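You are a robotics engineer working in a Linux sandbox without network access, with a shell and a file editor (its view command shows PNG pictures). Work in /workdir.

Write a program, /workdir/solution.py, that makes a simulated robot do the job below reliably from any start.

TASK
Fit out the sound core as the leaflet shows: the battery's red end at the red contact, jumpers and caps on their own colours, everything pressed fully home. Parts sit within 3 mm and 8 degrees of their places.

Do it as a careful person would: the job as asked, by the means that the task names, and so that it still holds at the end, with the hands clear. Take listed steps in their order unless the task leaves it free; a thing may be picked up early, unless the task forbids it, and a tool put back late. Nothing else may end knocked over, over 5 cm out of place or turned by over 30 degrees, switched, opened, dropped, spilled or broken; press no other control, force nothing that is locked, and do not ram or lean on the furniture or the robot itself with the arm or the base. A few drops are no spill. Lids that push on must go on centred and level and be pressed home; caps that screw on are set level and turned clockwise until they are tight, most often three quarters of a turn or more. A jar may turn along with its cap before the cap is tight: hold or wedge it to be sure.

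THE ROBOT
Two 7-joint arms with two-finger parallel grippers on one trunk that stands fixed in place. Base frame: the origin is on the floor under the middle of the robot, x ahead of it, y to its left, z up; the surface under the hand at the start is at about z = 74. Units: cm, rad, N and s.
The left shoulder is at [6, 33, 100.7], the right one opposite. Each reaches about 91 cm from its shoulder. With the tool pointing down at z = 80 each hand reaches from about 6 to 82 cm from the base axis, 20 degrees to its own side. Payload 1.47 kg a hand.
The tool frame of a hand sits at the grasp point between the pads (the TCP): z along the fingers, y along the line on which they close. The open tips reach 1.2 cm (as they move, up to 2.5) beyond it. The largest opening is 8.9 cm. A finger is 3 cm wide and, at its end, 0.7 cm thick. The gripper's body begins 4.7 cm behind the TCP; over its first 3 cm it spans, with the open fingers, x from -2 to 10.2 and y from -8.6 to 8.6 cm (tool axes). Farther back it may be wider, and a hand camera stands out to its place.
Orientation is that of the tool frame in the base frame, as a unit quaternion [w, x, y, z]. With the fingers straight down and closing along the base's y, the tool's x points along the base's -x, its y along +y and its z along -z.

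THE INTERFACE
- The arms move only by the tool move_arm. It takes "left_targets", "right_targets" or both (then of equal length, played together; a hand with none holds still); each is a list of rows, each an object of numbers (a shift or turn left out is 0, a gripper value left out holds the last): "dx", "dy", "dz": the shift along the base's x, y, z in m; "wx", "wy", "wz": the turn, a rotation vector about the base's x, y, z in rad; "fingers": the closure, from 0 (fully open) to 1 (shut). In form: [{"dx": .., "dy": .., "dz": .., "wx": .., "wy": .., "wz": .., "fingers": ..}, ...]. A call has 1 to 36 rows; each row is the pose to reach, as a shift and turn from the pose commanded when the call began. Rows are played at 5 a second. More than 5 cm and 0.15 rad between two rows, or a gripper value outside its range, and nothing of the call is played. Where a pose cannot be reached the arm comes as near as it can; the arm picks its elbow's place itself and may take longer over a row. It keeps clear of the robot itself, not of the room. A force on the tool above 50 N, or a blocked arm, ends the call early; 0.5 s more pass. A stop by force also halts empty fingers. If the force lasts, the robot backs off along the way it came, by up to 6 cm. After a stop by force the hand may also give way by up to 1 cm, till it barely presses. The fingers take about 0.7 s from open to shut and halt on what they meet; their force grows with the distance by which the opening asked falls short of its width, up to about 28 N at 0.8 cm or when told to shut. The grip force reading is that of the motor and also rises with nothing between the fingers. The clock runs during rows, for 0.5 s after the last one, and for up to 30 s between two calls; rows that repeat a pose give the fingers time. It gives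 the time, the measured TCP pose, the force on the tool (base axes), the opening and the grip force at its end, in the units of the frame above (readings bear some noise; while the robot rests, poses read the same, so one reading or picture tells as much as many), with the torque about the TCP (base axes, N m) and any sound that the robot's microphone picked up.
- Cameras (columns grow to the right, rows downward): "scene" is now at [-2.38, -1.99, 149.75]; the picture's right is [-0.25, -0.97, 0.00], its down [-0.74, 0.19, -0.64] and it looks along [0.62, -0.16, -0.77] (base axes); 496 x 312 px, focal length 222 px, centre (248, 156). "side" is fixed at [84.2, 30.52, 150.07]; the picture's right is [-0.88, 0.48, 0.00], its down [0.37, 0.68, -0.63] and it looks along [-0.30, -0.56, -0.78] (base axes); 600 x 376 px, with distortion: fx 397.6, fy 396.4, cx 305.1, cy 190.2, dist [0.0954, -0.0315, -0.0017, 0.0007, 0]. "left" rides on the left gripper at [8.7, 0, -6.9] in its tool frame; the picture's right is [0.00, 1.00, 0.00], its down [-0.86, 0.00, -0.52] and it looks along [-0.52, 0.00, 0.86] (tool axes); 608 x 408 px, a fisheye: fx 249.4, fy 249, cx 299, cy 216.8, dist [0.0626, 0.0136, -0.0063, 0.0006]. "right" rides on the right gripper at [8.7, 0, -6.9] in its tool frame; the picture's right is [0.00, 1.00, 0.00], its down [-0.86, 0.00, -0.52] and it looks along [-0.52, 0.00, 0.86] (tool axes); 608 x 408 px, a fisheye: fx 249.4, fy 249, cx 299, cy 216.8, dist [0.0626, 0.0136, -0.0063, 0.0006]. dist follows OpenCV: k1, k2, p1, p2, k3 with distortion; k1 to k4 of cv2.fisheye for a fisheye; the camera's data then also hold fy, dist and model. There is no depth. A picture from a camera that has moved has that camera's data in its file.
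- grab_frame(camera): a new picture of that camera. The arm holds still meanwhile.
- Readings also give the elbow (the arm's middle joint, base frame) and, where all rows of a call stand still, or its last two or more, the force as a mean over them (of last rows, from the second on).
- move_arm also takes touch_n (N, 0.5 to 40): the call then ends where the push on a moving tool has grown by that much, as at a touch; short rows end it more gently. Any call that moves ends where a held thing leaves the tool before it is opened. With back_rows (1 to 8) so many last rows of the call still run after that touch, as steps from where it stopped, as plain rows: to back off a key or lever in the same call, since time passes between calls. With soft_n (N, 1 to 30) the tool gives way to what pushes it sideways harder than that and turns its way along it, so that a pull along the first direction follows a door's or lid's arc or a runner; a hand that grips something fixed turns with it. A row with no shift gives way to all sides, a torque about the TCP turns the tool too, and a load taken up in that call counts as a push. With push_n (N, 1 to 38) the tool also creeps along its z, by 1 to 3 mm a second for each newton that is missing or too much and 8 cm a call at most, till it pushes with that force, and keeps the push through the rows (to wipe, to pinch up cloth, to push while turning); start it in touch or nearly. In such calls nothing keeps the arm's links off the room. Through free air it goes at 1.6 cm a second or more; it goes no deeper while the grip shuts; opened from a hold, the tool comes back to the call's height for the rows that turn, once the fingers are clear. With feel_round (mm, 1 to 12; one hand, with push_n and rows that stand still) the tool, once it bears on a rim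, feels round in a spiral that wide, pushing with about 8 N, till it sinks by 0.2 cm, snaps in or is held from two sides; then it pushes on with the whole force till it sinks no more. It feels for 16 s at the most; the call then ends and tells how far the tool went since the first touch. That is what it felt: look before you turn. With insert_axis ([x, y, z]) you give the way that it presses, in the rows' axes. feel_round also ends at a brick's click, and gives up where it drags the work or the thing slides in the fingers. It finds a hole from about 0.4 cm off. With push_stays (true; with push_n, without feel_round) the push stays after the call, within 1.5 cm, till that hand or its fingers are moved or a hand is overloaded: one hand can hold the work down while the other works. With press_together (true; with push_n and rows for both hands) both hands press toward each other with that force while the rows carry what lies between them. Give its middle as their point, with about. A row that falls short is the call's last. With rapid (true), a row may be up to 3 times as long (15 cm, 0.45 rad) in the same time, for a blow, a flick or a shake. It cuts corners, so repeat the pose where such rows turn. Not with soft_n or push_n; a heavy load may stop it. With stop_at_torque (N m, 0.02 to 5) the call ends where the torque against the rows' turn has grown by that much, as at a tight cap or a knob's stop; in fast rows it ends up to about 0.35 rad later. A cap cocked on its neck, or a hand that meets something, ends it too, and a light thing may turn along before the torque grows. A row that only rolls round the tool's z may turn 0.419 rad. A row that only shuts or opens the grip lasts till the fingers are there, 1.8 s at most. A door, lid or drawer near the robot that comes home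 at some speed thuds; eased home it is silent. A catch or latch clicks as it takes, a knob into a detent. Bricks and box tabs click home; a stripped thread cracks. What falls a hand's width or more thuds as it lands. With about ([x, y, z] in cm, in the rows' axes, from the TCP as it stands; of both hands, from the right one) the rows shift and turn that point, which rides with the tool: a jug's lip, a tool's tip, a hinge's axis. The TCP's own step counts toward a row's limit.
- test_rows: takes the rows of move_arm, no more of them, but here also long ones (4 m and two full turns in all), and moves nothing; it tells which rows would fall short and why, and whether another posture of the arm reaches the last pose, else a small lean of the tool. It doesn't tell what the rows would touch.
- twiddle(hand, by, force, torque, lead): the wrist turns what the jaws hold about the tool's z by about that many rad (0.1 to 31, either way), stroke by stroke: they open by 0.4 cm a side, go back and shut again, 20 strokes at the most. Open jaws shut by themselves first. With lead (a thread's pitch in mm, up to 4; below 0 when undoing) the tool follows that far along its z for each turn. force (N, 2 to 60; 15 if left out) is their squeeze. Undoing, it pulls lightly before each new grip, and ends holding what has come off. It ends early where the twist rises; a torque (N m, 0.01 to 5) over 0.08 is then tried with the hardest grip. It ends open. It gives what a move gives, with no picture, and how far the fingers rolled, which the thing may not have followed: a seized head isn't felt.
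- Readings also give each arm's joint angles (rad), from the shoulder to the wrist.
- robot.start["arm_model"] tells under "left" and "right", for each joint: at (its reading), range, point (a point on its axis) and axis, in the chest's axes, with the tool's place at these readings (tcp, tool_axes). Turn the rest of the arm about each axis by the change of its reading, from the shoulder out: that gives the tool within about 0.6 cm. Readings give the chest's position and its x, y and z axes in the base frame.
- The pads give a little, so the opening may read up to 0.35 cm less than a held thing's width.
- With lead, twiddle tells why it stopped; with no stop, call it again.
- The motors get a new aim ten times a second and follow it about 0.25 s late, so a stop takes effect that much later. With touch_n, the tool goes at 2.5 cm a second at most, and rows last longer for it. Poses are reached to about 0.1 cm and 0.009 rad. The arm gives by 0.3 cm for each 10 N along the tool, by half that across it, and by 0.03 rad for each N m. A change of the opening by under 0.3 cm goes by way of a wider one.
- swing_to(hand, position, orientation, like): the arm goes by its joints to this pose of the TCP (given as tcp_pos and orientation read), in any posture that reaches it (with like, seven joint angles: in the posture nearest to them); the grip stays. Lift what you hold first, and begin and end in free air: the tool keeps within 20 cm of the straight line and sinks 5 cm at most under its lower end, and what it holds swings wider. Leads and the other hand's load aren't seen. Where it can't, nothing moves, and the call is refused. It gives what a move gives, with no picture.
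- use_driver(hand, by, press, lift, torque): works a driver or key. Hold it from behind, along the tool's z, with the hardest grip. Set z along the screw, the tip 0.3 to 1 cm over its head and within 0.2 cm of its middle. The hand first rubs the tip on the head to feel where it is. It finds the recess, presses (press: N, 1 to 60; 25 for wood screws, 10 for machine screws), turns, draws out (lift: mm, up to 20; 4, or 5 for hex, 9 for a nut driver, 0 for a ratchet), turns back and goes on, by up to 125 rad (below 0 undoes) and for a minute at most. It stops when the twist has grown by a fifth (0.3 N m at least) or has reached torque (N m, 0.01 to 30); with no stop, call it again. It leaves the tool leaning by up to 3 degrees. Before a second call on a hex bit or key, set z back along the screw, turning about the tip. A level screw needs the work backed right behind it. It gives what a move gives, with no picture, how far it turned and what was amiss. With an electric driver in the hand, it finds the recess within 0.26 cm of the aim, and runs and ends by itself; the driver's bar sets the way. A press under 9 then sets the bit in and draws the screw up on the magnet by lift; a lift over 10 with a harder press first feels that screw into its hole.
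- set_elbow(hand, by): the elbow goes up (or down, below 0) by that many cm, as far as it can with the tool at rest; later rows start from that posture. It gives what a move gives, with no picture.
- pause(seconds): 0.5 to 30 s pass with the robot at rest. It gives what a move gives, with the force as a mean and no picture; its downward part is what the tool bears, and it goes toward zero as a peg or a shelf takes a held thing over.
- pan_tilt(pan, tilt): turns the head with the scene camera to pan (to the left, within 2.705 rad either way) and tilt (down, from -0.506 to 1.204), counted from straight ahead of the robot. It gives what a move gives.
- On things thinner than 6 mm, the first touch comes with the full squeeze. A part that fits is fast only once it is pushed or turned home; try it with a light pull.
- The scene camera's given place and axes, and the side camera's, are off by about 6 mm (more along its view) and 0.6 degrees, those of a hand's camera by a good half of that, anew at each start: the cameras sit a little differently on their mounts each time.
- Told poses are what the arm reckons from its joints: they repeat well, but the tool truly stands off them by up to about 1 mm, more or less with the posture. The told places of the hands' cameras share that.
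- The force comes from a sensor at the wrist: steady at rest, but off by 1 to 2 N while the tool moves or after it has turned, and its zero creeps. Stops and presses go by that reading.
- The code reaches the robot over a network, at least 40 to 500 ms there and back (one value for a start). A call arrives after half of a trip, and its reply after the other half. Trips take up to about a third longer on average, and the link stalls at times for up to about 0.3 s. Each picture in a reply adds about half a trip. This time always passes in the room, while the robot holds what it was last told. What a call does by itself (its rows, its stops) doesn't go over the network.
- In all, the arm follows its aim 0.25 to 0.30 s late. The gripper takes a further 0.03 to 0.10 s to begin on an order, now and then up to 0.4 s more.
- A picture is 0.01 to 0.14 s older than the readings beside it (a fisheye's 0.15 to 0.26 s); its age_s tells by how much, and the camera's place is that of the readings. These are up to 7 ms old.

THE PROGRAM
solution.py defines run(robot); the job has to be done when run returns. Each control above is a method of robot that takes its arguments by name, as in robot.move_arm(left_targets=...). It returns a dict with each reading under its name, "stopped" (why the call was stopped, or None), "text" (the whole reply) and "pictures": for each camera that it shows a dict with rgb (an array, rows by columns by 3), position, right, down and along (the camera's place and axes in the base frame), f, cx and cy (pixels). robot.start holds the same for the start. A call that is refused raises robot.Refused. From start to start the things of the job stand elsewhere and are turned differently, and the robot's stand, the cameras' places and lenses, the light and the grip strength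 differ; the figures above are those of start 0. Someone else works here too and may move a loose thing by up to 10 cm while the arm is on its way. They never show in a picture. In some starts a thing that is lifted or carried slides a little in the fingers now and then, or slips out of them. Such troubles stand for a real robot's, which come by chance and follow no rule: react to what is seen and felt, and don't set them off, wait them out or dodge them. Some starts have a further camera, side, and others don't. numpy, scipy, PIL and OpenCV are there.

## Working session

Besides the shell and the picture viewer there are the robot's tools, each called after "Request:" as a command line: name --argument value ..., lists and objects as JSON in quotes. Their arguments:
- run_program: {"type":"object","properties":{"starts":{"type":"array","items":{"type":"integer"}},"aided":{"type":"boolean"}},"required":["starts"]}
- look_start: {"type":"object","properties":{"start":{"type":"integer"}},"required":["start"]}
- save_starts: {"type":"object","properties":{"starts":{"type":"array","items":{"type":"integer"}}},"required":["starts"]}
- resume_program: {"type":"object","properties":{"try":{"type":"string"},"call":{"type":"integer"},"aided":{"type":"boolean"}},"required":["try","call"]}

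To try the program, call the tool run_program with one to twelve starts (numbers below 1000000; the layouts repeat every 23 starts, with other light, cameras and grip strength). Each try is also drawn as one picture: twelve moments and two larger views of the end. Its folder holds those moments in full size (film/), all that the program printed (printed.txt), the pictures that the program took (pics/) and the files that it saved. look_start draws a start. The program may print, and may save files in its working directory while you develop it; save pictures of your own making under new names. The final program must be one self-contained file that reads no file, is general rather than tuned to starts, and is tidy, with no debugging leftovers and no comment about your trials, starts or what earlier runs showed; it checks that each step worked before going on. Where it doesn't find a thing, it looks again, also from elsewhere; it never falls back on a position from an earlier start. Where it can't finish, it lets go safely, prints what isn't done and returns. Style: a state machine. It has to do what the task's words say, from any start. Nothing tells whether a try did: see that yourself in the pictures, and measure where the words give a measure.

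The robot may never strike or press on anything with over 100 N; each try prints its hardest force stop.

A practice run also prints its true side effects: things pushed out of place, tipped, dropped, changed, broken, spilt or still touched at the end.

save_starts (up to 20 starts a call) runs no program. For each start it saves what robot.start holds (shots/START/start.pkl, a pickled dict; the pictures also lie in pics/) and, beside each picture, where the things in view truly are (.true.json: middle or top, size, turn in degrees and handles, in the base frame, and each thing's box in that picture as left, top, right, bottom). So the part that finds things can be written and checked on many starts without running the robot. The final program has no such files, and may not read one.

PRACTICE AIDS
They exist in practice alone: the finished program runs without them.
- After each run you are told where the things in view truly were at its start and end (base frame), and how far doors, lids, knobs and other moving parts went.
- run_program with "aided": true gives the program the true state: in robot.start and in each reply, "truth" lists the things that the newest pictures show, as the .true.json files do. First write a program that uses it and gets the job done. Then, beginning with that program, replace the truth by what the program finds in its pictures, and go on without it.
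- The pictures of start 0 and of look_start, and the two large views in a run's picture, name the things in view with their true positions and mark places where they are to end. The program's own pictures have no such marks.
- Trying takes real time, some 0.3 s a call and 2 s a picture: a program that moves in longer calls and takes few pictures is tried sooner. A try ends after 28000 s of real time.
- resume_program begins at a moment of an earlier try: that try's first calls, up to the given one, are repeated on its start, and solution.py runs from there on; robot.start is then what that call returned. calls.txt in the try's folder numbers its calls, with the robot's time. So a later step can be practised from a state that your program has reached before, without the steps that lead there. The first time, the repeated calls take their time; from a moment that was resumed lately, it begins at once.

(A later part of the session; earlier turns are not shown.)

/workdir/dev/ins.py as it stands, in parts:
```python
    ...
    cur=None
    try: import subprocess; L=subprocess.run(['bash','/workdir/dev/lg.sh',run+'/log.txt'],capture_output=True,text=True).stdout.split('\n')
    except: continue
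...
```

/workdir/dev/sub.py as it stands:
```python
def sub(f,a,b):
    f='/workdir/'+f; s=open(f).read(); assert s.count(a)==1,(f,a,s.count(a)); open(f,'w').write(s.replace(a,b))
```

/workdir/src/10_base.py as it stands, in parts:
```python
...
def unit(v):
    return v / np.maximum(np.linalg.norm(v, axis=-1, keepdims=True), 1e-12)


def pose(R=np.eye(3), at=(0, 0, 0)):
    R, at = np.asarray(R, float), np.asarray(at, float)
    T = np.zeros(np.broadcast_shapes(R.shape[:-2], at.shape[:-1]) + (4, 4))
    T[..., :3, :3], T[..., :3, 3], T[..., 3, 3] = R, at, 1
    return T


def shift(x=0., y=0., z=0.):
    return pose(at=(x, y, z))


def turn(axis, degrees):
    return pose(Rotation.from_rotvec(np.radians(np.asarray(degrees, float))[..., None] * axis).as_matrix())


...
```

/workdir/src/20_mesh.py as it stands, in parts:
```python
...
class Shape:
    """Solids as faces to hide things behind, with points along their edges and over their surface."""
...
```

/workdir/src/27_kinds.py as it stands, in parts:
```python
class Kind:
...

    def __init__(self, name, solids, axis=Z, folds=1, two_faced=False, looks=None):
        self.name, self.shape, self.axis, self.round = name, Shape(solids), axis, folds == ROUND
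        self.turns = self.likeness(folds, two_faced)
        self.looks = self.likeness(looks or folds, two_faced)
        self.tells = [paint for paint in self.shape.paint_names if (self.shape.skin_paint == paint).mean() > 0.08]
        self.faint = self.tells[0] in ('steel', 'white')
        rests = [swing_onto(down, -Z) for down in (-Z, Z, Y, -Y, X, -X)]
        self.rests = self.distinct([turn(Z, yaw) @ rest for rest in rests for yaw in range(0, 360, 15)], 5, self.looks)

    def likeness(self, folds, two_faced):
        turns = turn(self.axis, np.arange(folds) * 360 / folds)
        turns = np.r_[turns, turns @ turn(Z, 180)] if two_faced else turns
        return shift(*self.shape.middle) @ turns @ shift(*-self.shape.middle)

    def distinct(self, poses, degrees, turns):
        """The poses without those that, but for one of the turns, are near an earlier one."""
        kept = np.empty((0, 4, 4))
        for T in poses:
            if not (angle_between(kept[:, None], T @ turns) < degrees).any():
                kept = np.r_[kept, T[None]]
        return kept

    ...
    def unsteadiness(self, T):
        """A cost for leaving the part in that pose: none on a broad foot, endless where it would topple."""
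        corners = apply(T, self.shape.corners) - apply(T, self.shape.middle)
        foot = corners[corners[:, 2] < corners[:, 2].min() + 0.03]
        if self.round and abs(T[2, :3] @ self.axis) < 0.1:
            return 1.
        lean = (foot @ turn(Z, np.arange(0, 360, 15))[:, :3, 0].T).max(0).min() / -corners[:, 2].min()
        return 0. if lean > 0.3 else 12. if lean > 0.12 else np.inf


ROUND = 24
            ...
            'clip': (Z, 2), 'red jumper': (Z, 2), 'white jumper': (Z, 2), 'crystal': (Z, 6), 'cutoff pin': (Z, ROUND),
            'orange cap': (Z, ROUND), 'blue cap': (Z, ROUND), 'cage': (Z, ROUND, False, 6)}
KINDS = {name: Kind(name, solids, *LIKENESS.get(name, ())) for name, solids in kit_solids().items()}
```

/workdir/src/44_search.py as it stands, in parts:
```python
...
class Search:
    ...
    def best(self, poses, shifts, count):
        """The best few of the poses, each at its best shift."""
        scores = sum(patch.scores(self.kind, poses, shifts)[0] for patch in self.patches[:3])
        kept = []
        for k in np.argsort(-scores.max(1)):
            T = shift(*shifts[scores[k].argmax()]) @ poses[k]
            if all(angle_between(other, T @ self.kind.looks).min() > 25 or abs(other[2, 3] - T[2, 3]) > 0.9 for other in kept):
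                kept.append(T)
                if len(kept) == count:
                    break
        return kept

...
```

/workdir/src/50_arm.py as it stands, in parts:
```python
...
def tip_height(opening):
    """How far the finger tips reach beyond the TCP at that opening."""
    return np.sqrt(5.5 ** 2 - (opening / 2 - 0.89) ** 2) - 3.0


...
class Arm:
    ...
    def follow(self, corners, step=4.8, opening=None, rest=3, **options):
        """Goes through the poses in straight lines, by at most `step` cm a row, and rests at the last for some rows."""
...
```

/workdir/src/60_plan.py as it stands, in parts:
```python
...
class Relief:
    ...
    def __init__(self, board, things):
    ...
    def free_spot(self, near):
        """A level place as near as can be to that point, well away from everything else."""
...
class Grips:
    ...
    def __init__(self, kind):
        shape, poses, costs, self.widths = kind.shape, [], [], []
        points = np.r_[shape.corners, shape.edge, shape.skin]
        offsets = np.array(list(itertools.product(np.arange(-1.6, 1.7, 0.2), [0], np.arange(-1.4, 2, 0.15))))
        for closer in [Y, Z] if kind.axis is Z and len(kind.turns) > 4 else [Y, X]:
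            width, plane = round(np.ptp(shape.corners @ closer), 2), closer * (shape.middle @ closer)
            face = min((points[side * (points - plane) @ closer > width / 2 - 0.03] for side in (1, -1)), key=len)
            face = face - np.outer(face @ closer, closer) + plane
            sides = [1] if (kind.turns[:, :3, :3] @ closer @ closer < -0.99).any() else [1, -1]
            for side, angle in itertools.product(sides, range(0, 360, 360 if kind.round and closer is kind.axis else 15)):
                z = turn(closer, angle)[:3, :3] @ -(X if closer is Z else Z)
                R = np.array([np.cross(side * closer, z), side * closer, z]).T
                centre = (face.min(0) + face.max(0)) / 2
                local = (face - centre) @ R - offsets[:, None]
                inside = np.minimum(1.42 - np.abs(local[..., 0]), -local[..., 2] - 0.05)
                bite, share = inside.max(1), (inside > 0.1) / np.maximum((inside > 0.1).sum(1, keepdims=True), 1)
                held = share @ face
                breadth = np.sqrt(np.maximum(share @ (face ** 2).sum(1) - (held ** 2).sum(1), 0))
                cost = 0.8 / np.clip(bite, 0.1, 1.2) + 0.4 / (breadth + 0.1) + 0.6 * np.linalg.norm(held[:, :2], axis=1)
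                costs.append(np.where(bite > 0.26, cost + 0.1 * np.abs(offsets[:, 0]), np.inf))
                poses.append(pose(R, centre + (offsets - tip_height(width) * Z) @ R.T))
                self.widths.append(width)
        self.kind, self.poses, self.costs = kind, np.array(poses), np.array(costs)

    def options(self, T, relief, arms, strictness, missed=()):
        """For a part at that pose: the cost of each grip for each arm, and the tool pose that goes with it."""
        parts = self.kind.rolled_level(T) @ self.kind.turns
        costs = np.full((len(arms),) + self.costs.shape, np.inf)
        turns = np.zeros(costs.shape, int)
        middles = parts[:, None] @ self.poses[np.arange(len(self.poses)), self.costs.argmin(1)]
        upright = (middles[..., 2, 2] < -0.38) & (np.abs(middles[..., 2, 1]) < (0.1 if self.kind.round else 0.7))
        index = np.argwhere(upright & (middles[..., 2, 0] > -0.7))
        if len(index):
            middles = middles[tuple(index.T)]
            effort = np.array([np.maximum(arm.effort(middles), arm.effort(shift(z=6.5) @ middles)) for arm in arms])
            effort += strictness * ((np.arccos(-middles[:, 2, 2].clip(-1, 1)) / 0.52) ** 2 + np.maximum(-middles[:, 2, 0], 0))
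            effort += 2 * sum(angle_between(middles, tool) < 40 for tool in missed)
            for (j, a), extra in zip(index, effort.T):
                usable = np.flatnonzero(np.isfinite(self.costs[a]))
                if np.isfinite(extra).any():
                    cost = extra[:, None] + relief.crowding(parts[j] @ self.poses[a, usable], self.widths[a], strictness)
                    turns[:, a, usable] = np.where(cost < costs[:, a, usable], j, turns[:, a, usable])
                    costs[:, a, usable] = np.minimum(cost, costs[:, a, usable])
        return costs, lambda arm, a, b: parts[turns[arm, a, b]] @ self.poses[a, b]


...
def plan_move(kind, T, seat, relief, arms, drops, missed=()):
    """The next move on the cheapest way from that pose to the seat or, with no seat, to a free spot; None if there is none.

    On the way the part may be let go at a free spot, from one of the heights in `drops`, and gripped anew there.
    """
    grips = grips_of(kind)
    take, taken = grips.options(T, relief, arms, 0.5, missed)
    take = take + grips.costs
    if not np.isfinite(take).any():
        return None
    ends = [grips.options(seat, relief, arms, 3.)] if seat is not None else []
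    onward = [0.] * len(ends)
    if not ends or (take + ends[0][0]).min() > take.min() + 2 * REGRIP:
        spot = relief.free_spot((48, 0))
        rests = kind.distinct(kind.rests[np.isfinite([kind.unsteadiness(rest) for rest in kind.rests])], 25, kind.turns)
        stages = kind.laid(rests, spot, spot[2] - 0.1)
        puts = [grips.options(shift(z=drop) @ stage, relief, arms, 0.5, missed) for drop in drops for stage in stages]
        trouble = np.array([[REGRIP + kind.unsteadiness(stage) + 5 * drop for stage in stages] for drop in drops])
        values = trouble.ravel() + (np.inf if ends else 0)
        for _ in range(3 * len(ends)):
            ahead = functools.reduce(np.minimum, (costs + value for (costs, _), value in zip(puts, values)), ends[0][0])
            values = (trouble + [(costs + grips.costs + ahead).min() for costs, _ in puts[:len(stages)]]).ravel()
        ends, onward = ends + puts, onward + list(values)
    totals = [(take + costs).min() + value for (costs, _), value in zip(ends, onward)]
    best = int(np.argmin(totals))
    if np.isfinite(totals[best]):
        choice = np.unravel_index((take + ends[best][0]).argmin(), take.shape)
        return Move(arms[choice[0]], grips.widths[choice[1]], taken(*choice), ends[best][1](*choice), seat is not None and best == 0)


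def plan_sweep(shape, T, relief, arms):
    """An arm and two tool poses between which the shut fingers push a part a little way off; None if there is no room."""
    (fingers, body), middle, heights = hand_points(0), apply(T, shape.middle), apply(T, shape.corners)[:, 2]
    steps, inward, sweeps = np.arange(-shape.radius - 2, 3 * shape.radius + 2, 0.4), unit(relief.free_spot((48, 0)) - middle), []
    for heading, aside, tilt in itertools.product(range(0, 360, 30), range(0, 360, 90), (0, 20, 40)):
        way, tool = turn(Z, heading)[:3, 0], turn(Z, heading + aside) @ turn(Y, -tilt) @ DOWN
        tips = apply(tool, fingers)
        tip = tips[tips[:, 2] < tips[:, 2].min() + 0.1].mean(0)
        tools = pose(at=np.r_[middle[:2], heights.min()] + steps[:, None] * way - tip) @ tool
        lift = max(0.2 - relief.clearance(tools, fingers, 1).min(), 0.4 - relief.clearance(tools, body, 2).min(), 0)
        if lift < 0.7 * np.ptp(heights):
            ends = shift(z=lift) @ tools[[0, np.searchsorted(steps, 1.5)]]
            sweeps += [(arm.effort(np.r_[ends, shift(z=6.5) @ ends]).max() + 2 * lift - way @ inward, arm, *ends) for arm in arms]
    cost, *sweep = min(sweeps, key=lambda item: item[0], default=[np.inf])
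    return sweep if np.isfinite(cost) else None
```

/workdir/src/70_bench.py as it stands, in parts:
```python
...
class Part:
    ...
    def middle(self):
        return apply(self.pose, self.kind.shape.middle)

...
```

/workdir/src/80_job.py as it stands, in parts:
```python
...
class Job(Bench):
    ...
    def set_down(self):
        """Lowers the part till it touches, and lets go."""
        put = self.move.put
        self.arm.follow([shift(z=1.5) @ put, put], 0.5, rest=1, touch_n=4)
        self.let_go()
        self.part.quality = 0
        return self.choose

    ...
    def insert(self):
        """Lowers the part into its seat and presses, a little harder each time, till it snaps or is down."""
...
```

```bash
cd /workdir; cat src/40_colour* src/42_board*; cat dev/m2.py dev/hook.py dev/x_drop.py
```

```text
# ---------------------------------------------------------------- colours

# Each paint's brightness, redness and blueness (logarithms, against the table's grey), and the Cholesky factor of their scatter.
PAINTS = {
    'table': (0.00, 0.00, 0.00, 0.00, 0.104, 0.000, 0.019, 0.000, 0.000, 0.019),
    'tan': (-0.06, 0.12, -0.24, 0.00, 0.105, 0.000, 0.019, 0.001, 0.000, 0.020),
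    'black': (-0.68, 0.02, -0.06, 0.50, 0.334, 0.005, 0.072, 0.009, -0.047, 0.091),
    'slate': (-0.40, 0.01, 0.02, 0.44, 0.211, 0.010, 0.144, 0.003, -0.157, 0.073),
    'cone': (-0.15, 0.01, -0.03, 0.68, 0.187, -0.010, 0.050, 0.022, -0.072, 0.051),
    'bronze': (-0.02, 0.05, -0.08, 0.46, 0.139, -0.001, 0.053, 0.008, -0.081, 0.049),
    'green': (-0.62, -0.42, -0.42, 0.32, 0.259, 0.035, 0.245, 0.033, 0.097, 0.111),
    'red': (-0.53, 0.87, -0.11, 0.51, 0.245, -0.113, 0.231, 0.018, 0.039, 0.090),
    'yellow': (-0.01, 0.16, -0.86, 0.68, 0.207, -0.013, 0.036, 0.084, -0.117, 0.209),
    'white': (0.37, 0.02, -0.02, 0.62, 0.201, 0.002, 0.039, 0.011, -0.020, 0.040),
    'orange': (-0.26, 0.55, -0.62, 0.66, 0.197, -0.033, 0.084, 0.076, -0.157, 0.108),
    'blue': (-0.45, -0.33, 0.48, 0.51, 0.195, 0.050, 0.132, -0.037, -0.099, 0.058),
    'steel': (-0.06, 0.05, -0.08, 0.36, 0.228, 0.015, 0.065, 0.003, -0.081, 0.066),
    'purple': (-0.34, 0.36, 0.60, 0.41, 0.209, -0.022, 0.093, -0.005, 0.178, 0.122),
    'copper': (-0.58, 0.60, -0.54, 0.43, 0.328, -0.105, 0.128, 0.106, -0.125, 0.124),
    'lamp': (0.13, 0.19, -0.69, 0.67, 0.208, -0.042, 0.077, 0.055, 0.006, 0.107),
    'teal': (-0.27, -0.45, -0.01, 0.30, 0.277, 0.124, 0.246, -0.007, -0.055, 0.053),
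    'glass': (0.37, -0.16, -0.07, 0.69, 0.210, -0.009, 0.058, 0.023, -0.054, 0.044),
    'brass': (-0.50, 0.22, -0.57, 0.29, 0.286, -0.020, 0.064, 0.065, -0.120, 0.102),
    'grey': (0.08, 0.02, -0.02, 0.44, 0.221, 0.003, 0.026, 0.006, -0.010, 0.029),
    'wood': (0.07, 0.20, -0.29, 0.62, 0.155, -0.001, 0.024, 0.005, -0.011, 0.031),
}
TONES = np.array([[1, 1, 1], [3, -3, 0], [0, -3, 3]], np.float32).T / 3


def likelihoods(tones):
    """How well each paint suits each tone, as logarithms: by paint, then for side faces and for top faces."""
    flat = np.ascontiguousarray(tones.reshape(-1, 3).T)
    for *mean, lit, a, b, c, d, e, f in PAINTS.values():
        sharpen = np.linalg.inv(np.float32([[a, 0, 0], [b, c, 0], [d, e, f]]))
        off = sharpen @ (flat - np.float32(mean)[:, None])
        distances = [((off - sharpen[:, :1] * np.float32(change)) ** 2).sum(0) for change in (-lit, 0)]
        yield (-np.float32(np.log(a * c * f)) - 4 * np.log1p(np.array(distances) / 5)).reshape(2, *tones.shape[:2])


def beyond_board(board, points):
    """How far points lie outside the board's outline; below zero over the board."""
    return (np.abs(apply(inv(board), points)[..., :2]) - BOARD[:2]).max(-1)


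def backdrop(view, board, pixels):
    """What the pixels show where no part is in the way: board, table or other things; and the hand's own fingers."""
    rays = view.rays(pixels)
    top, foot = (view.eye + rays * ((board[2, 3] - depth - view.eye[2]) / np.minimum(rays[..., 2:], -0.05))
                 for depth in (0, BOARD[2]))
    beyond = np.minimum(beyond_board(board, top), beyond_board(board, foot))
    rim = (beyond < 0.25) & (beyond_board(board, top) > -0.25)
    shown, origin, stride = view.holds(pixels, 2), pixels[0, 0], pixels[0, 1, 0] - pixels[0, 0, 0]
    for shape, T in view.hiders:
        hull = cv2.convexHull(((view.project(apply(T, shape.edge)) - origin) / stride).astype(np.int32))
        shown &= cv2.dilate(cv2.fillConvexPoly(np.zeros(shown.shape, np.uint8), hull, 1), np.ones((3, 3))) == 0
    eye, way = apply(inv(board), view.eye), rays @ board[:3, :3]
    facing = Y - LEAN * Z
    sheet = eye + way * ((LEAFLET[1] - 0.3 + LEAN * BOARD[2] - eye @ facing) / np.maximum(way @ facing, 1e-3))[..., None]
    leaflet = (np.abs(sheet[..., 0]) < LEAFLET[0] + 0.3) & (sheet[..., 2] > -BOARD[2])
    return beyond, rim, leaflet | ~in_work_area(board, foot, 0), shown


def in_work_area(board, points, margin):
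    x, y = np.moveaxis(apply(inv(board), points), -1, 0)[:2]
    return (np.abs(x) < WALLS[0] - margin) & (y > margin - FRONT) & (y < WALLS[1] - margin) & (
        (y < LEAFLET[1] - 0.3 - margin) | (np.abs(x) > LEAFLET[0] + 0.3 + margin))


def lighting(view, board):
    """How exposure, shade and colour cast shift the tones over a picture, by the look of the table and the board."""
    if view.light is None:
        height, width = view.rgb.shape[:2]
        pixels = np.stack(np.meshgrid(np.arange(2, width, 4), np.arange(2, height, 4)), -1)
        beyond, rim, other, shown = backdrop(view, board, pixels)
        off = np.log(cv2.resize(view.rgb, None, fx=0.25, fy=0.25, interpolation=cv2.INTER_AREA) + 8) @ TONES
        off -= (beyond < 0)[..., None] * np.float32(PAINTS['tan'][:3])
        usable = shown & ~rim & ~other & (beyond > 4.5 - BOARD[1])
        light = np.median(off[usable], axis=0) if usable.any() else np.zeros(3)
        for tolerance, blur in ((0.6, 14), (0.3, 9), (0.15, 6)):
            weight = usable * np.exp(-(((off - light) / [tolerance, 0.07, 0.09]) ** 2).sum(-1))
            light = (cv2.GaussianBlur(off * weight[..., None], (0, 0), blur) + 0.03 * light) / (
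                cv2.GaussianBlur(weight, (0, 0), blur)[..., None] + 0.03)
        view.light = np.float32(light)
    return cv2.resize(view.light, None, fx=4, fy=4)


class Patch:
    """A piece of a picture as maps: where each paint shows other than expected, and where edges run in each direction."""

    def __init__(self, view, board, known, points=None):
        height, width = view.rgb.shape[:2]
        corners = np.array([[0, 0], [width, height]]) if points is None else view.project(points)
        self.low = np.clip(corners.min(0) - 6, 0, [width - 8, height - 8]).astype(int)
        high = np.clip(corners.max(0) + 6, self.low + 8, [width, height]).astype(int)
        self.view, self.size = view, high - self.low
        piece = np.s_[self.low[1]:high[1], self.low[0]:high[0]]
        tones = np.log(view.rgb[piece] + 8) @ TONES - lighting(view, board)[piece]
        beyond, rim, other, self.shown = backdrop(view, board, np.stack(np.meshgrid(*map(np.arange, self.low, high)), -1))
        expected = {'tan': (beyond < 0.15), 'table': beyond > -0.15, 'white': other, 'black': other}
        self.busy, self.open = rim | other, self.shown & ~other
        for shape, T in known:
            for paint in shape.paint_names:
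                mask = self.cover(apply(T, shape.skin[shape.skin_paint == paint]), 0.3)
                expected[paint], self.busy = expected.get(paint, False) | mask, self.busy | mask
        self.suits = dict(zip(PAINTS, likelihoods(tones)))
        usual = np.max([np.where(mask, self.suits[paint].max(0), -99) for paint, mask in expected.items()], 0)
        self.rival = np.maximum(usual, np.max([suit.max(0) for suit in self.suits.values()], 0) - 2.5)
        smooth = cv2.GaussianBlur(tones * np.float32([1, 0.8, 0.8]), (0, 0), 1.)
        dx, dy = (cv2.Sobel(smooth, cv2.CV_32F, *order, ksize=1, scale=0.5) for order in ((1, 0), (0, 1)))
        xx, xy, yy = ((a * b) @ np.ones(3, np.float32) for a, b in ((dx, dx), (dx, dy), (dy, dy)))
        angles = np.arange(8, dtype=np.float32)[:, None, None] * np.float32(np.pi / 8)
        slopes = np.sqrt(np.abs(np.cos(angles) ** 2 * xx + np.sin(2 * angles) * xy + np.sin(angles) ** 2 * yy))
        slopes = np.maximum(slopes - np.roll(slopes, 4, 0), 0) ** 2
        self.edges = self.shown * (slopes / (slopes + 0.02 ** 2) - np.where(self.busy, 0.5, 0.25).astype(np.float32))

    def colour(self, paint):
        """From -1 to 1, how much each pixel speaks for a side face and for a top face of that paint."""
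        least = {'steel': [-0.15, -0.15], 'white': [-0.15, -1]}.get(paint, [-1, -1])
        return self.shown * np.clip((self.suits[paint] - self.rival) / 2.5, np.float32(least)[:, None, None], 1)

    def cover(self, points, radius):
        """The pixels within that many cm of the points."""
        mask = np.zeros(self.size[::-1], np.uint8)
        at = (self.view.project(points) - self.low).round().astype(int)
        inside = ((at >= -5) & (at < self.size + 5)).all(1)
        if inside.any():
            mask[tuple(np.clip(at[inside], 0, self.size - 1).T[::-1])] = 1
            reach = int(radius * self.view.focal[0] / np.linalg.norm(points[inside] - self.view.eye, axis=1).min())
            mask = cv2.dilate(mask, cv2.getStructuringElement(cv2.MORPH_ELLIPSE, (2 * reach + 1,) * 2))
        return mask > 0

    def scores(self, kind, poses, shifts, hiders=()):
        """How well the part suits the picture in each pose at each shift, and the most that it could."""
        view, shape = self.view, kind.shape
        middle = apply(poses, shape.middle).mean(0)
        moves = (view.project(middle + shifts) - view.project(middle)).round().astype(int)
        pad = np.abs(moves).max() + 1
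        maps = np.pad(np.concatenate([self.edges, *map(self.colour, shape.paint_names)]), [(0, 0), (pad, pad), (pad, pad)])
        strides = np.array([1, maps.shape[2]])
        layer_of = 8 + 2 * np.searchsorted(shape.paint_names, shape.skin_paint)
        found, most = np.zeros((len(poses), len(shifts))), np.zeros(len(poses))
        for k, T in enumerate(poses):
            eye = apply(inv(T), view.eye)
            facing = np.einsum('ni,ni->n', shape.skin_normal, unit(eye - shape.skin))
            skin = np.flatnonzero(facing > 0.15)[::2]
            skin = skin[~shape.hides(eye, shape.skin[skin])]
            index, at, across, rim = shape.outline(eye)
            points = apply(T, np.r_[shape.skin[skin], at])
            pixels = view.project(points)
            normal = view.project(apply(T, at + 0.01 * across)) - pixels[len(skin):]
            layers = np.r_[layer_of[skin] + (shape.skin_normal[skin] @ T[2, :3] > 0.6), np.round(np.arctan2(normal[:, 1], normal[:, 0]) * 8 / np.pi).astype(int) % 8]
            length = shape.span[index] * np.linalg.norm(np.cross(shape.along[index], unit(eye - at)), axis=1)
            weights = np.r_[2 * shape.skin_area * facing[skin], length * np.where(rim, 0.4, 0.2)].astype(np.float32)
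            weights *= view.clear(points, hiders) if hiders else 1
            pixels = np.clip((pixels - self.low).round().astype(int), -1, self.size)
            places = layers * maps[0].size + (pixels + pad) @ strides
            found[k] = weights @ maps.take(places[:, None] + moves @ strides, mode='clip')
            most[k] = weights @ np.pad(self.shown, 1)[pixels[:, 1] + 1, pixels[:, 0] + 1]
        return found, most


def find_board(views, table):
    """The tan board's rough pose, its y pointing away from the robot, and how much of it showed."""
    cell = 0.5
    grid = np.stack(np.broadcast_arrays(np.arange(15, 105, cell)[:, None], np.arange(-80, 80, cell), table + BOARD[2]), -1)
    votes = []
    for view in views:
        pixels = view.project(grid)
        seen = view.holds(pixels)
        colour = np.log(np.maximum(view.sample(pixels), 0) + 8)
        colour -= np.median(colour[seen], axis=0)
        red, green, blue = np.moveaxis(colour, -1, 0)
        tan = (green - blue > 0.13) & (red - green < green - blue) & (red > green)
        plain = np.abs(colour - colour.mean(-1, keepdims=True)).max(-1) < 0.08
        votes.append(seen * (tan - 0.5 * (plain & (green > -0.5))))
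    votes = np.clip(np.sum(votes, 0), -1, 1).astype(np.float32)
    around = np.stack(np.meshgrid(*[np.arange(-42, 42.1, cell)] * 2, 0, indexing='ij'), -1)[:, :, 0]
    found = []
    for yaw in range(-170, -9, 2):
        beyond = (np.abs(around @ turn(Z, yaw)[:3, :3])[..., :2] - BOARD[:2]).max(-1)
        kernel = np.where(beyond < 0, 1., -1. * (beyond < 4)) / (beyond < 0).sum()
        score = cv2.filter2D(votes, -1, kernel, borderType=cv2.BORDER_CONSTANT)
        best = np.unravel_index(score.argmax(), score.shape)
        found.append((score[best], shift(*grid[best]) @ turn(Z, yaw)))
    score, T = max(found, key=lambda item: item[0])
    return T, score


def calibrate(views, arms, board):
    """Finds the pose of the board and its bare spine, together with how far each hand camera truly sits off its told place."""
    first = board
    stiffness = block_diag(spread((2, 2, 0.05), (0.05, 0.05, 5)), *[spread((0.3, 0.3, 0.6), 0.4)] * 2,
                           *[spread(0.02, 0.05)] * len(views))
    for reach in (24, 14, 8, 5, 3, 3, 2, 2):
        edges, rows = [], []
        for (k, view), shape in itertools.product(enumerate(views), [PLATE] + [SPINE] * (reach < 5)):
            view.place()
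            found = Edges(view, shape, board, reach, keep=lambda at: np.linalg.norm(at - view.eye, axis=1) < 30)
            J = np.zeros((len(found.at), len(views) + 3, 6))
            J[:, 0], J[:, 3 + k] = found.motion(board[:3, 3]), found.motion(view.eye)
            J[:, 1 + arms.index(view.arm)] = -J[:, 3 + k] @ np.kron(np.eye(2), view.pose[:3, :3])
            edges.append(found)
            rows.append(J.reshape(len(J), len(stiffness)))
        pull = np.r_[untwist(first @ inv(board), board[:3, 3]), np.ravel([-untwist(arm.mount) for arm in arms]),
                     np.zeros(6 * len(views))]
        delta = settle(np.vstack(rows), edges, 4 * stiffness, (reach / 2.5, reach / 3.5), pull)[0].reshape(-1, 6)
        board = twist(delta[0], board[:3, 3]) @ board
        for arm, change in zip(arms, delta[1:]):
            arm.mount, arm.camera = arm.mount @ twist(change), arm.camera @ twist(change)
    for arm in arms:
        find_fingers([view for view in views if view.arm is arm], arm)
    return board, np.concatenate([found.agreement() for found in edges]).mean()


def find_fingers(views, arm):
    """Sets the camera's place on the hand so that the fingers' outlines lie where the pictures show them."""
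    for reach in (6, 4, 2, 2):
        edges = []
        for view in views:
            view.place()
            edges += [Edges(view, shape, T, reach, keep=lambda at: apply(inv(T), at)[:, 2] > -2.6, own=True)
                      for shape, T in view.hiders if shape in FINGERS]
        for found in edges:
            found.weight *= found.rim
        J = np.vstack([found.gain @ found.view.tool[:3, :3] for found in edges])
        arm.camera = shift(*-settle(J, edges, 400 * np.eye(3), (reach / 2.5, reach / 3.5))[0]) @ arm.camera
    for view in views:
        view.place()
from m1 import *
import warnings; warnings.simplefilter('ignore')
rng=np.random.default_rng(int(sys.argv[1]))
j=load('021_start14',46,14)
for p in j.parts: p.pose=None
for p in j.parts:
    k=p.kind; out=[]; t0=time.time()
    downs=[]
    for r in k.rests:
        if np.isfinite(k.unsteadiness(r)) and not any(np.abs((k.turns[:,:3,:3]@r[2,:3])-d).max(1).min()<.15 for d in downs):
            downs.append(r[2,:3]); at=np.array([rng.uniform(40,55),rng.uniform(-40,40),0])
            p.pose=k.laid(turn(Z,rng.uniform(0,360))@r,at,ground_height(j.board,at)); j.part=p; p.tries.clear(); seq=desc(p.pose)
            for it in range(6):
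                t1=time.time(); j.part=p; nxt=j.plan(); m=j.move
                if m is None: seq+=' NONE'; break
                tl=lambda T:np.degrees(np.arcsin(T[2,0])).round()
                if m.seats: seq+=f' seat({tl(m.take):.0f}>{tl(m.put):.0f})'; break
                T=m.put@inv(m.take)@p.pose; c=apply(T,k.shape.middle); L=k.laid(T,c,ground_height(j.board,c))
                seq+=f' ({tl(m.take):.0f}>{tl(m.put):.0f} d{(T-L)[2,3]:.1f} {time.time()-t1:.0f}s)'; p.pose=shift(*rng.normal(0,.05,3))@turn(Z,0)@L
            else: seq+=' LOOP'
            out.append(seq)
    print(p.name,' | '.join(out),flush=True); p.pose=None
    j.mark_fitted(p,True)


# ======== dev hook
import pickle,time,os,sys,traceback,glob,copy
_LOG=open('log.txt','w'); _t0=time.time()
np.set_printoptions(precision=2,suppress=True,linewidth=200)
def log(*a): print(*a,file=_LOG,flush=True)
_NAMES={'lens block':'lens','copper light module':'light module','purple crystal':'crystal','crystal cage':'cage','green battery':'battery','battery clip':'clip','orange button cap':'orange cap','blue button cap':'blue cap'}
class Spy:
    def __init__(s,r): s.r=r; s.Refused=r.Refused; s.start=r.start; s.n=0; s.job=None; s.pics=0
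    def __getattr__(s,name):
        f=getattr(s.r,name)
        def g(**k):
            s.n+=1; _q=[s.job.arm and s.job.arm.joints]
            try: r=f(**k)
            except Exception as e: log('   REFUSED',name,e); raise
            j=s.job; a=j.arm
            if name=='grab_frame':
                s.last=r
                P=dict(r['pictures'][k['camera']]); pickle.dump(P,open(f'p{s.n}.pkl','wb')) if DUMP else None
                return r
            o={x:y for x,y in k.items() if not x.endswith('targets') and x not in('position','orientation','like','insert_axis')}
            snd=[l for l in r['text'].split('\n') if 'heard' in l.lower()]
            rows=k.get('left_targets') or k.get('right_targets') or []
            grip=len(rows)==2 and 'fingers' in rows[0] and abs(rows[0]['dx'])<1e-9
            if a and (name=='move_arm' and (o or grip) or r['stopped'] or snd or name in('swing_to','set_elbow')):
                h=a.hand; keep=a.sounds[:]; a.read(r); a.sounds[:]=keep; rel=''
                if getattr(j,'home',None) is not None and j.state in('insert','tamp','relatch','review','poke'): rel='rel '+str((inv(j.spine)[:3,:3]@(a.pose-j.home)[:3,3]))+' %.1fd'%angle_between(a.pose,j.home)
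                if name in('swing_to','set_elbow'): rel=f'q {_q[0]} > {a.joints}'
                log(f'   #{s.n} {name[:5]}',o,'F',np.array(r[h+'_contact_force']).round(1),'o',r[h+'_opening'],rel,('TOUCH' if 'touch was asked' in r['stopped'] or 'as much as was asked' in r['stopped'] else 'STOP '+r['stopped'][:200]) if r['stopped'] else '',*snd)
            if TEXT: log(len(rows),r['text'])
            return r
        return g
DUMP=False; TEXT=False
def _ov(view,items,centre,half,n=240):
    c=view.project(np.asarray(centre,float)); k=half*249/np.linalg.norm(centre-view.eye); s=n/(2*k)
    A=np.array([[s,0,n/2-s*c[0]],[0,s,n/2-s*c[1]]])
    im=cv2.warpAffine(view.rgb,A,(n,n),flags=cv2.INTER_CUBIC); im=(255*(np.clip(im,0,255)/255)**.8).astype(np.uint8)
    for i,(shape,T) in enumerate(items):
        e=Edges(view,shape,T,2,items[:i]+items[i+1:]); a=e.agreement()
        for p,g in zip(e.pixels@A[:,:2].T+A[:,2],a): cv2.circle(im,(int(p[0]*16),int(p[1]*16)),9,(0,255,0) if g>.4 else (255,0,255),-1,cv2.LINE_AA,4)
    return im
def snap(job,tag,views,items,centre,half):
    im=np.hstack([_ov(v,items,centre,half) for v in views]); cv2.putText(im,f'{job.robot.n} {tag}',(3,12),0,.4,(255,255,0))
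    cv2.imwrite(f'ov{job.robot.n:04d}_{tag}.jpg',im[:,:,::-1])
def tw(T,about=(0,0,0)): d=untwist(T,about); return f'{d[:3]} {np.degrees(d[3:]).round(1)}'
def desc(T): return f"{np.degrees(np.arcsin(T[2,0])):.0f}/{np.degrees(np.arcsin(T[2,1])):.0f}y{np.degrees(np.arctan2(T[1,0],T[0,0])):.0f}"
def wrap(cls,name,after):
    f=getattr(cls,name)
    def g(self,*a,**k):
        r=f(self,*a,**k); after(self,r,*a); return r
    g.__name__=name; setattr(cls,name,g)
_Q=[]
def _arr(self,T,options,f=Arm.arrive):
    if not self.is_near(T,1.6,3): log('   SHORT',tw(self.pose@inv(T),T[:3,3]),self.joints,[l[:200] for l in self.reply['text'].split('\n') if 'reach' in l or 'short' in l])
    return f(self,T,options)
Arm.arrive=_arr
wrap(Search,'lying',lambda s,r:_Q.append(round(float(r[0]),2)))
_R=[None]
wrap(Search,'refine',lambda s,r,*a:_R.__setitem__(0,r))
def _true(j,kind,near):
    return [t for t in j.robot.last.get('truth',[]) if _NAMES.get(t['name'],t['name'])==kind.name and np.linalg.norm(np.array(t['centre'])-near)<2.5]
def _dump(j,view,tag,**k):
    pickle.dump(dict(pic=j.robot.last['pictures'][j.arm.hand],mount=j.arm.mount,camera=j.arm.camera,opening=view.opening,step=j.parts.index(j.part),board=j.board,spine=j.spine,
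        fitted=[p.fitted for p in j.parts],poses=[p.pose for p in j.parts],truth=j.robot.last.get('truth'),**k),open(f'd{j.robot.n:04d}_{tag}.pkl','wb'))
def _po(self,part,forces,f=Job.press_on):
    log('   press_on',part.name,part.seat[0,3]); return f(self,part,forces)
Job.press_on=_po
def _fh(j,slide,view):
    k=j.part.kind; T=view.tool@j.held; nominal=j.gripped; m=apply(nominal,k.shape.middle); c=apply(T,k.shape.middle); _dump(j,view,j.state,gripped=j.gripped)
    log(f'   #{j.robot.n} hold q{j.dev:.2f} slide {slide:.2f}',untwist(j.held@inv(nominal),m)[:3],*[f"true {(np.array(t['centre'])-apply(view.tool,m))@view.tool[:3,:3]} {t['tilt']}" for t in _true(j,k,c)])
    if abs(slide)>.14: snap(j,'hold',[view],[(k.shape,T)],c,k.shape.radius+1)
wrap(Job,'see_hold',_fh)
def _ss(j,ag,view,*a):
    k=j.part.kind; seat=j.spine@j.part.seat
    log(f'   spine a{ag:.2f}',tw(inv(j.board@j.part.seat)@seat))
    if j.held is not None: snap(j,'seat',[view],[(k.shape,view.tool@j.held),(j.assembly,j.spine)],seat[:3,3]+Z,k.shape.radius+2)
wrap(Job,'see_spine',_ss)
def _sd(j,r,p,views):
    _dump(j,views[-1],'check'); log(f'   #{j.robot.n} seated q{r[0]:.2f} h{r[1]:.2f}',*[f"true {apply(inv(j.spine),np.array(t['centre']))-apply(p.seat,p.kind.shape.middle)} {t['yaw']} {t['tilt']}" for t in _true(j,p.kind,p.middle)])
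    snap(j,'check',views,[(p.kind.shape,p.pose)],p.middle,p.kind.shape.radius+1.5)
wrap(Job,'see_seated',_sd)
def _wf(name,f):
    g=globals()[name]
    def h(*a): r=g(*a); f(r); return r
    globals()[name]=h
_wf('find_board',lambda r:log(f'   board {r[1]:.2f}')); _wf('calibrate',lambda r:log(f'   calibrated {r[1]:.2f}'))
def _after(j,name):
    p=j.part
    if name in('survey','search'): log('   q',_Q,'missing',[q.kind.name for q in j.parts if q.pose is None])
    if name=='inspect':
        log('   q',_Q, *(() if p.pose is None else (apply(inv(j.board),p.middle),desc(p.pose))))
        if p.pose is not None and j.views: snap(j,'insp',j.views[-2:],[(p.kind.shape,p.pose)],p.middle,p.kind.shape.radius+1.5)
    if name=='plan' and j.move: m=j.move; j.planned=p.pose; log('   ',m.arm.hand,m.width,desc(m.take),'>',desc(m.put),m.seats)
    if name=='pick' and _R[0]: log('   hover q%.2f'%_R[0][1],tw(_R[0][2]@inv(j.planned),apply(j.planned,p.kind.shape.middle)))
    _Q.clear()
def _save(j):
    d=dict(spine=j.spine,board=j.board,parts=[{k:v for k,v in vars(p).items() if k!='kind'} for p in j.parts],arms=[(a.mount,a.camera,a.offset) for a in j.arms],arm=j.arm and j.arms.index(j.arm),
           clock=max(a.reply['clock'] for a in j.arms),tcp=[a.told[:3,3] for a in j.arms])
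    pickle.dump(d,open(f'state{j.robot.n:04d}.pkl','wb'))
def _load(j,d):
    j.set_board(d['board']); j.spine=d['spine']; j.arm=None if d['arm'] is None else j.arms[d['arm']]
    for p,v in zip(j.parts,d['parts']): vars(p).update({k:v[k] for k in ('pose','fitted','quality')}); p.last_seen=v['last_seen'] if type(v['last_seen']) is not list else (v['last_seen']+[None])[0]
    j.arms[0].sounds=['snap']*j.open_latches(); ({})
    for a,v in zip(j.arms,d['arms']): a.mount,a.camera,a.offset=v; a.read(j.robot.start)
    j.mark_fitted(j.parts[0],j.parts[0].fitted)
RESUME=None; STOP=None
def run(robot):
    spy=Spy(robot); log(os.getcwd(),globals().get('SOFT'))
    if RESUME:
        d=pickle.loads(RESUME); spy.start=dict(robot.start); spy.start['arm_model']=d['arm_model']
        spy.start['pictures']={h:dict(rgb=np.zeros((4,4,3)),f=1,cx=0,cy=0,right=X,down=Y,along=Z,position=X) for h in HANDS}
    j=spy.job=Job(spy); j.state=''
    def traced(state):
        def g():
            j.state=name=state.__name__
            if name=='choose':
                _save(j)
                if STOP and sum(p.fitted for p in j.parts)>=STOP: return None
            else: log(f'{name} [{j.part.kind.name if j.part else ""}] #{spy.n} t={max(a.reply["clock"] for a in j.arms):.0f} real={time.time()-_t0:.0f}')
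            try: nxt=state()
            except Mishap as m: log('   MISHAP',m); raise
            _after(j,name)
            return nxt
        g.__name__=state.__name__
        return g
    for n in 'find survey choose search inspect plan nudge pick carry put_back set_down align insert check tamp relatch review recover finish poke'.split():
        if hasattr(j,n): setattr(j,n,traced(getattr(j,n)))
    if RESUME: _load(j,d); j.find=j.choose; spy.n=d['n']
    try: j.run()
    except Exception: log(traceback.format_exc()); print(traceback.format_exc()[-600:])
    log('END',spy.n,f'real={time.time()-_t0:.0f} cpu={time.process_time():.0f}')
_rng=np.random.default_rng(SEED)
def _al(self,f=Job.align):
    if self.part.name in WHO and self.again('x_drop',1,self.part):
        d=np.r_[_rng.uniform(-1.5,1.5),_rng.uniform(-.6,.6),0]; log('   DROP',d)
        self.arm.follow([shift(*self.spine[:3,:3]@d)@self.arm.pose]); self.arm.grip(self.move.width+1.5)
        raise Mishap('dropped for the test')
    return f(self)
_al.__name__='align'; Job.align=_al
```

```bash
cd /workdir; cp -r src /tmp/src_before_rolls; cat > /tmp/e1.py <<'EOF'
import sys; sys.path.insert(0,'/workdir/dev')
from sub import sub
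sub('src/27_kinds.py','''    def __init__(self, name, solids, axis=Z, folds=1, two_faced=False, looks=None):
        self.name, self.shape, self.axis, self.round = name, Shape(solids), axis, folds == ROUND
        self.turns = self.likeness(folds, two_faced)
        self.looks = self.likeness(looks or folds, two_faced)
''','''    def __init__(self, name, solids, axis=Z, folds=1, two_faced=False):
        self.name, self.shape, self.axis = name, Shape(solids), axis
        self.round, self.rolls = folds == ROUND, folds >= 6
        turns = turn(axis, np.arange(folds) * 360 / folds)
        turns = np.r_[turns, turns @ turn(Z, 180)] if two_faced else turns
        self.turns = shift(*self.shape.middle) @ turns @ shift(*-self.shape.middle)
''')
sub('src/27_kinds.py','''for yaw in range(0, 360, 15)], 5, self.looks)

    def likeness(self, folds, two_faced):
        turns = turn(self.axis, np.arange(folds) * 360 / folds)
        turns = np.r_[turns, turns @ turn(Z, 180)] if two_faced else turns
        return shift(*self.shape.middle) @ turns @ shift(*-self.shape.middle)

    def distinct(self, poses, degrees, turns):
        """The poses without those that, but for one of the turns, are near an earlier one."""''','''for yaw in range(0, 360, 15)], 5)

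    def distinct(self, poses, degrees):
        """The poses without those that, but for one of the part's turns, are near an earlier one."""''')
sub('src/27_kinds.py','T @ turns) < degrees','T @ self.turns) < degrees')
sub('src/27_kinds.py','if self.round and abs(T[2, :3] @ self.axis) < 0.1:','if self.rolls and abs(T[2, :3] @ self.axis) < 0.1:')
sub('src/27_kinds.py',"'cage': (Z, ROUND, False, 6)}","'cage': (Z, 6)}")
sub('src/44_search.py','self.kind.looks','self.kind.turns')
sub('src/60_plan.py','if kind.axis is Z and len(kind.turns) > 4 else','if kind.rolls and kind.axis is Z else')
sub('src/60_plan.py','360 if kind.round and closer is kind.axis else 15','360 if kind.rolls and closer is kind.axis else 15')
sub('src/60_plan.py','''                costs.append(np.where(bite > 0.26, cost + 0.1 * np.abs(offsets[:, 0]), np.inf))
                poses.append(pose(R, centre + (offsets - tip_height(width) * Z) @ R.T))
                self.widths.append(width)
''','''                for roll in range(0, 360 // len(kind.turns), 15) if kind.rolls else [0]:
                    costs.append(np.where(bite > 0.26, cost + 0.1 * np.abs(offsets[:, 0]), np.inf))
                    poses.append(turn(Z, roll) @ pose(R, centre + (offsets - tip_height(width) * Z) @ R.T))
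                    self.widths.append(width)
''')
sub('src/60_plan.py','(0.1 if self.kind.round else 0.7)','(0.14 if self.kind.rolls else 0.7)')
sub('src/60_plan.py','25, kind.turns)','25)')
sub('src/60_plan.py','''    steps, inward, sweeps = np.arange(-shape.radius - 2, 3 * shape.radius + 2, 0.4), unit(relief.free_spot((48, 0)) - middle), []
''','''    steps, inward, sweeps = np.arange(-shape.radius - 0.6, 2 * shape.radius + 1.5, 0.4), unit(relief.free_spot((48, 0)) - middle), []
''')
sub('src/60_plan.py','''        tip = tips[tips[:, 2] < tips[:, 2].min() + 0.1].mean(0)
        tools = pose(at=np.r_[middle[:2], heights.min()] + steps[:, None] * way - tip) @ tool
''','''        above = tips[:, 2] - tips[:, 2].min()
        tip = tips[above < 0.1].mean(0)
        front = tip + way * ((tips[above < np.ptp(heights) + 0.3] - tip) @ way).max()
        tools = pose(at=np.r_[middle[:2], heights.min()] + steps[:, None] * way - front) @ tool
''')
sub('src/60_plan.py','np.searchsorted(steps, 1.5)','np.searchsorted(steps, 0.8)')
sub('src/80_job.py','''        self.arm.follow([shift(z=1.5) @ put, put], 0.5, rest=1, touch_n=4)
''','''        if self.arm.follow([shift(z=1.5) @ put, shift(z=0.4) @ put], 0.5, rest=0, touch_n=4):
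            self.arm.follow([shift(z=-0.3) @ put], 0.12, rest=1, touch_n=2.5)
''')
EOF
python /tmp/e1.py; grep -n "looks" src/*.py | grep -v '"""' | head; cd dev; export OMP_NUM_THREADS=1 OPENBLAS_NUM_THREADS=1; cat m1.py | head -30; (timeout 560 python m2.py 1 > /tmp/m2_1.txt 2>&1 &) ; timeout 560 python m2.py 2 | cut -c1-330; cat /tmp/m2_1.txt | tail -5 | cut -c1-330
```

```text
from eng import *
def desc(T): return f"{np.degrees(np.arcsin(T[2,0])):.0f}/{np.degrees(np.arcsin(T[2,1])):.0f}y{np.degrees(np.arctan2(T[1,0],T[0,0])):.0f}"
def load(run,n,s):
    d=pickle.load(open(f'/workdir/runs/{run}/state{n:04d}.pkl','rb'))
    j=Job(NS(start=geo.start(s),Refused=ValueError)); j.set_board(d['board']); j.spine=d['spine']
    for p,v in zip(j.parts,d['parts']): vars(p).update(v); p.last_seen=p.last_seen if type(p.last_seen) is not list else (p.last_seen+[None])[0]
    for a,v in zip(j.arms,d['arms']): a.mount,a.camera,a.offset=v
    j.mark_fitted(j.parts[0],j.parts[0].fitted)
    return j
if __name__=='__main__':
    j=load('021_start14',356,14); p=j.parts[9]; k=p.kind; g=grips_of(k)
    relief=Relief(j.board,j.things(p)); spot=relief.free_spot((48,0)); print(spot,p.middle,desc(p.pose),len(p.missed))
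    rests = k.distinct(k.rests[np.isfinite([k.unsteadiness(r) for r in k.rests])], 25, k.turns)
    stages=k.laid(rests,spot,spot[2]); seat=g.options(j.seat(p),relief,j.arms,3.)[0]
    B=[g.options(s,relief,j.arms,.5)[0] for s in stages]
    for s,b in zip(stages,B): print(desc(s),apply(s,k.shape.middle)[2].round(2),k.unsteadiness(s),(b+g.costs).min().round(1),'direct',(b+g.costs+seat).min().round(1),'to',[(b+g.costs+c).min().round(0) for c in B[:1]+B[-2:]])
    for dz in (-.1,-.05,0,.05):
        b=g.options(shift(z=dz)@p.pose,relief,j.arms,.5,p.missed)[0]; print(dz,(b+g.costs+seat).min(),np.array([(b+g.costs+c).min().round(0) for c in B]))
def views(j,run,calls,opening=8.88):
    R='/workdir/runs/'+run; g=[int(l.split()[0]) for l in open(R+'/calls.txt') if 'grab_frame' in l]
    p=[f for f in sorted(glob.glob(R+'/pics/*.png')) if '/000_' not in f]
    return [HandView(geo.load(f),j.arms['right' in f[-10:]],opening) for c,f in zip(g,p) if c in calls]
speaker 0/0y-67 seat(0>0) | -90/0y-98 (-30>60 d-0.1 7s) seat(0>0)
battery 0/0y54 seat(30>30) | nan/0y152 seat(60>-30) | 90/0y-114 seat(60>-30)
clip 0/0y125 seat(0>0) | -0/0y99 (60>-30 d-0.1 7s) (60>-30 d-0.1 8s) seat(0>-0) | 0/-90y-115 (-30>60 d-0.1 9s) seat(0>0) | -90/0y-50 NONE
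clip 0/0y-139 seat(0>0) | -0/0y69 (-30>60 d-0.1 9s) (-30>60 d-0.1 8s) seat(-0>-0) | 0/-90y-59 (-30>60 d-0.1 9s) seat(-0>0) | -90/0y71 (-30>60 d-0.1 9s) seat(-0>0)
sound card 0/0y36 seat(0>0) | -0/0y43 (60>-30 d-0.1 19s) seat(60>-30) | 0/-90y-178 (0>0 d-0.1 16s) (-30>60 d-0.1 17s) seat(-0>0) | 0/90y5 (-30>60 d-0.1 17s) seat(0>-0) | nan/0y-7 (-30>60 d-0.1 17s) seat(-0>0) | 90/0y-172 (-30>60 d-0.1 16s) seat(0>-0)
switch block 0/0y-139 seat(0>-0) | -0/0y166 (-30>60 d-0.1 15s) (-30>60 d-0.1 15s) seat(0>0) | 0/-90y-35 seat(60>-30) | 0/90y19 (-30>60 d-0.1 17s) seat(0>-0) | -90/0y139 seat(60>-30) | 90/0y-63 (-30>60 d-0.1 18s) seat(0>-0)
red jumper 0/0y-12 seat(0>-0) | -0/0y21 (15>15 d-0.1 8s) (60>-30 d-0.1 8s) seat(60>-30) | 0/-90y74 (60>-30 d-0.1 8s) seat(0>-0) | -90/0y-20 (-30>60 d-0.1 8s) seat(0>-0)
white jumper 0/0y169 seat(0>-0) | -0/0y69 NONE | 0/-90y55 (-30>60 d-0.1 8s) seat(-0>-0) | -90/0y-10 (0>0 d-0.1 8s) seat(60>-30)
cutoff pin 0/0y-17 seat(15>15) | -0/0y64 (60>-30 d0.9 24s) (60>-30 d-0.1 6s) seat(15>15) | 0/-90y-13 (0>0 d-0.1 6s) (60>-30 d-0.1 5s) seat(15>15)
orange cap 0/0y-92 seat(15>15) | -0/0y-78 (60>-30 d0.9 25s) (60>-30 d0.9 24s) seat(-0>-0) | 0/-90y-72 (-0>-0 d-0.1 22s) (60>-30 d0.9 20s) seat(0>-0)
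blue cap 0/0y-39 seat(0>-0) | -0/0y-125 (60>-30 d0.9 22s) seat(60>-30) | 0/-90y88 (0>0 d-0.1 6s) seat(60>-30)
switch block 0/0y-48 seat(0>-0) | -0/0y-57 (-30>60 d-0.1 16s) (-30>60 d-0.1 16s) seat(0>-0) | 0/nany-109 (-30>60 d-0.1 19s) seat(0>0) | 0/90y-149 (-30>60 d-0.1 18s) seat(0>0) | -90/0y40 seat(60>-30) | 90/0y113 (-30>60 d-0.1 17s) seat(-0>-0)
red jumper 0/0y-87 seat(0>-0) | -0/0y68 (-15>-15 d-0.1 7s) (60>-30 d-0.1 7s) seat(60>-30) | 0/-90y-83 (-30>60 d-0.1 7s) seat(-0>-0) | -90/0y-55 (60>-30 d-0.1 7s) seat(0>-0)
white jumper 0/0y-9 seat(0>-0) | -0/0y8 (60>-30 d-0.1 7s) seat(60>-30) | 0/-90y-87 (-30>60 d-0.1 7s) seat(0>-0) | -90/0y6 (0>0 d-0.1 7s) seat(60>-30)
cutoff pin 0/0y75 seat(15>15) | -0/0y-71 (60>-30 d0.9 24s) (60>-30 d-0.1 6s) seat(15>15) | 0/-90y161 (-0>-0 d-0.1 5s) (60>-30 d-0.1 6s) seat(15>15)
orange cap 0/0y-50 seat(0>-0) | -0/0y-76 (60>-30 d0.9 26s) (60>-30 d0.9 23s) seat(0>-0) | 0/-90y12 (0>0 d-0.1 20s) (60>-30 d0.9 20s) seat(0>-0)
```

```bash
cd /workdir/dev; export OMP_NUM_THREADS=1 OPENBLAS_NUM_THREADS=1; sed -i 's/^    for r in k.rests:/    for r in (k.rests if len(sys.argv)<3 or p.name in sys.argv[2:] else []):/' m2.py; (timeout 560 python m2.py 3 cage lens > /tmp/m2_1.txt 2>&1 &) ; timeout 560 python m2.py 4 crystal 'light module' | grep y | cut -c1-430; sleep 20; grep y /tmp/m2_1.txt | cut -c1-430
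```

```text
battery 
crystal 0/0y-9 seat(0>-0) | 0/-90y136 (-30>60 d0.9 28s) seat(0>-0) | -90/0y172 (-0>30 d0.4 29s) (60>-30 d0.4 29s) seat(-0>-0)
light module 0/0y-106 seat(-0>-0) | -90/0y48 seat(60>-30)
battery 
crystal 
lens 0/0y-72 seat(0>-0) | -90/0y156 NONE
cage 0/0y-96 seat(15>15) | -0/0y6 (60>-30 d-0.1 14s) seat(60>-30) | 0/-90y-127 (-30>60 d-0.1 12s) seat(-0>-0) | -90/0y113 seat(60>-30)
```

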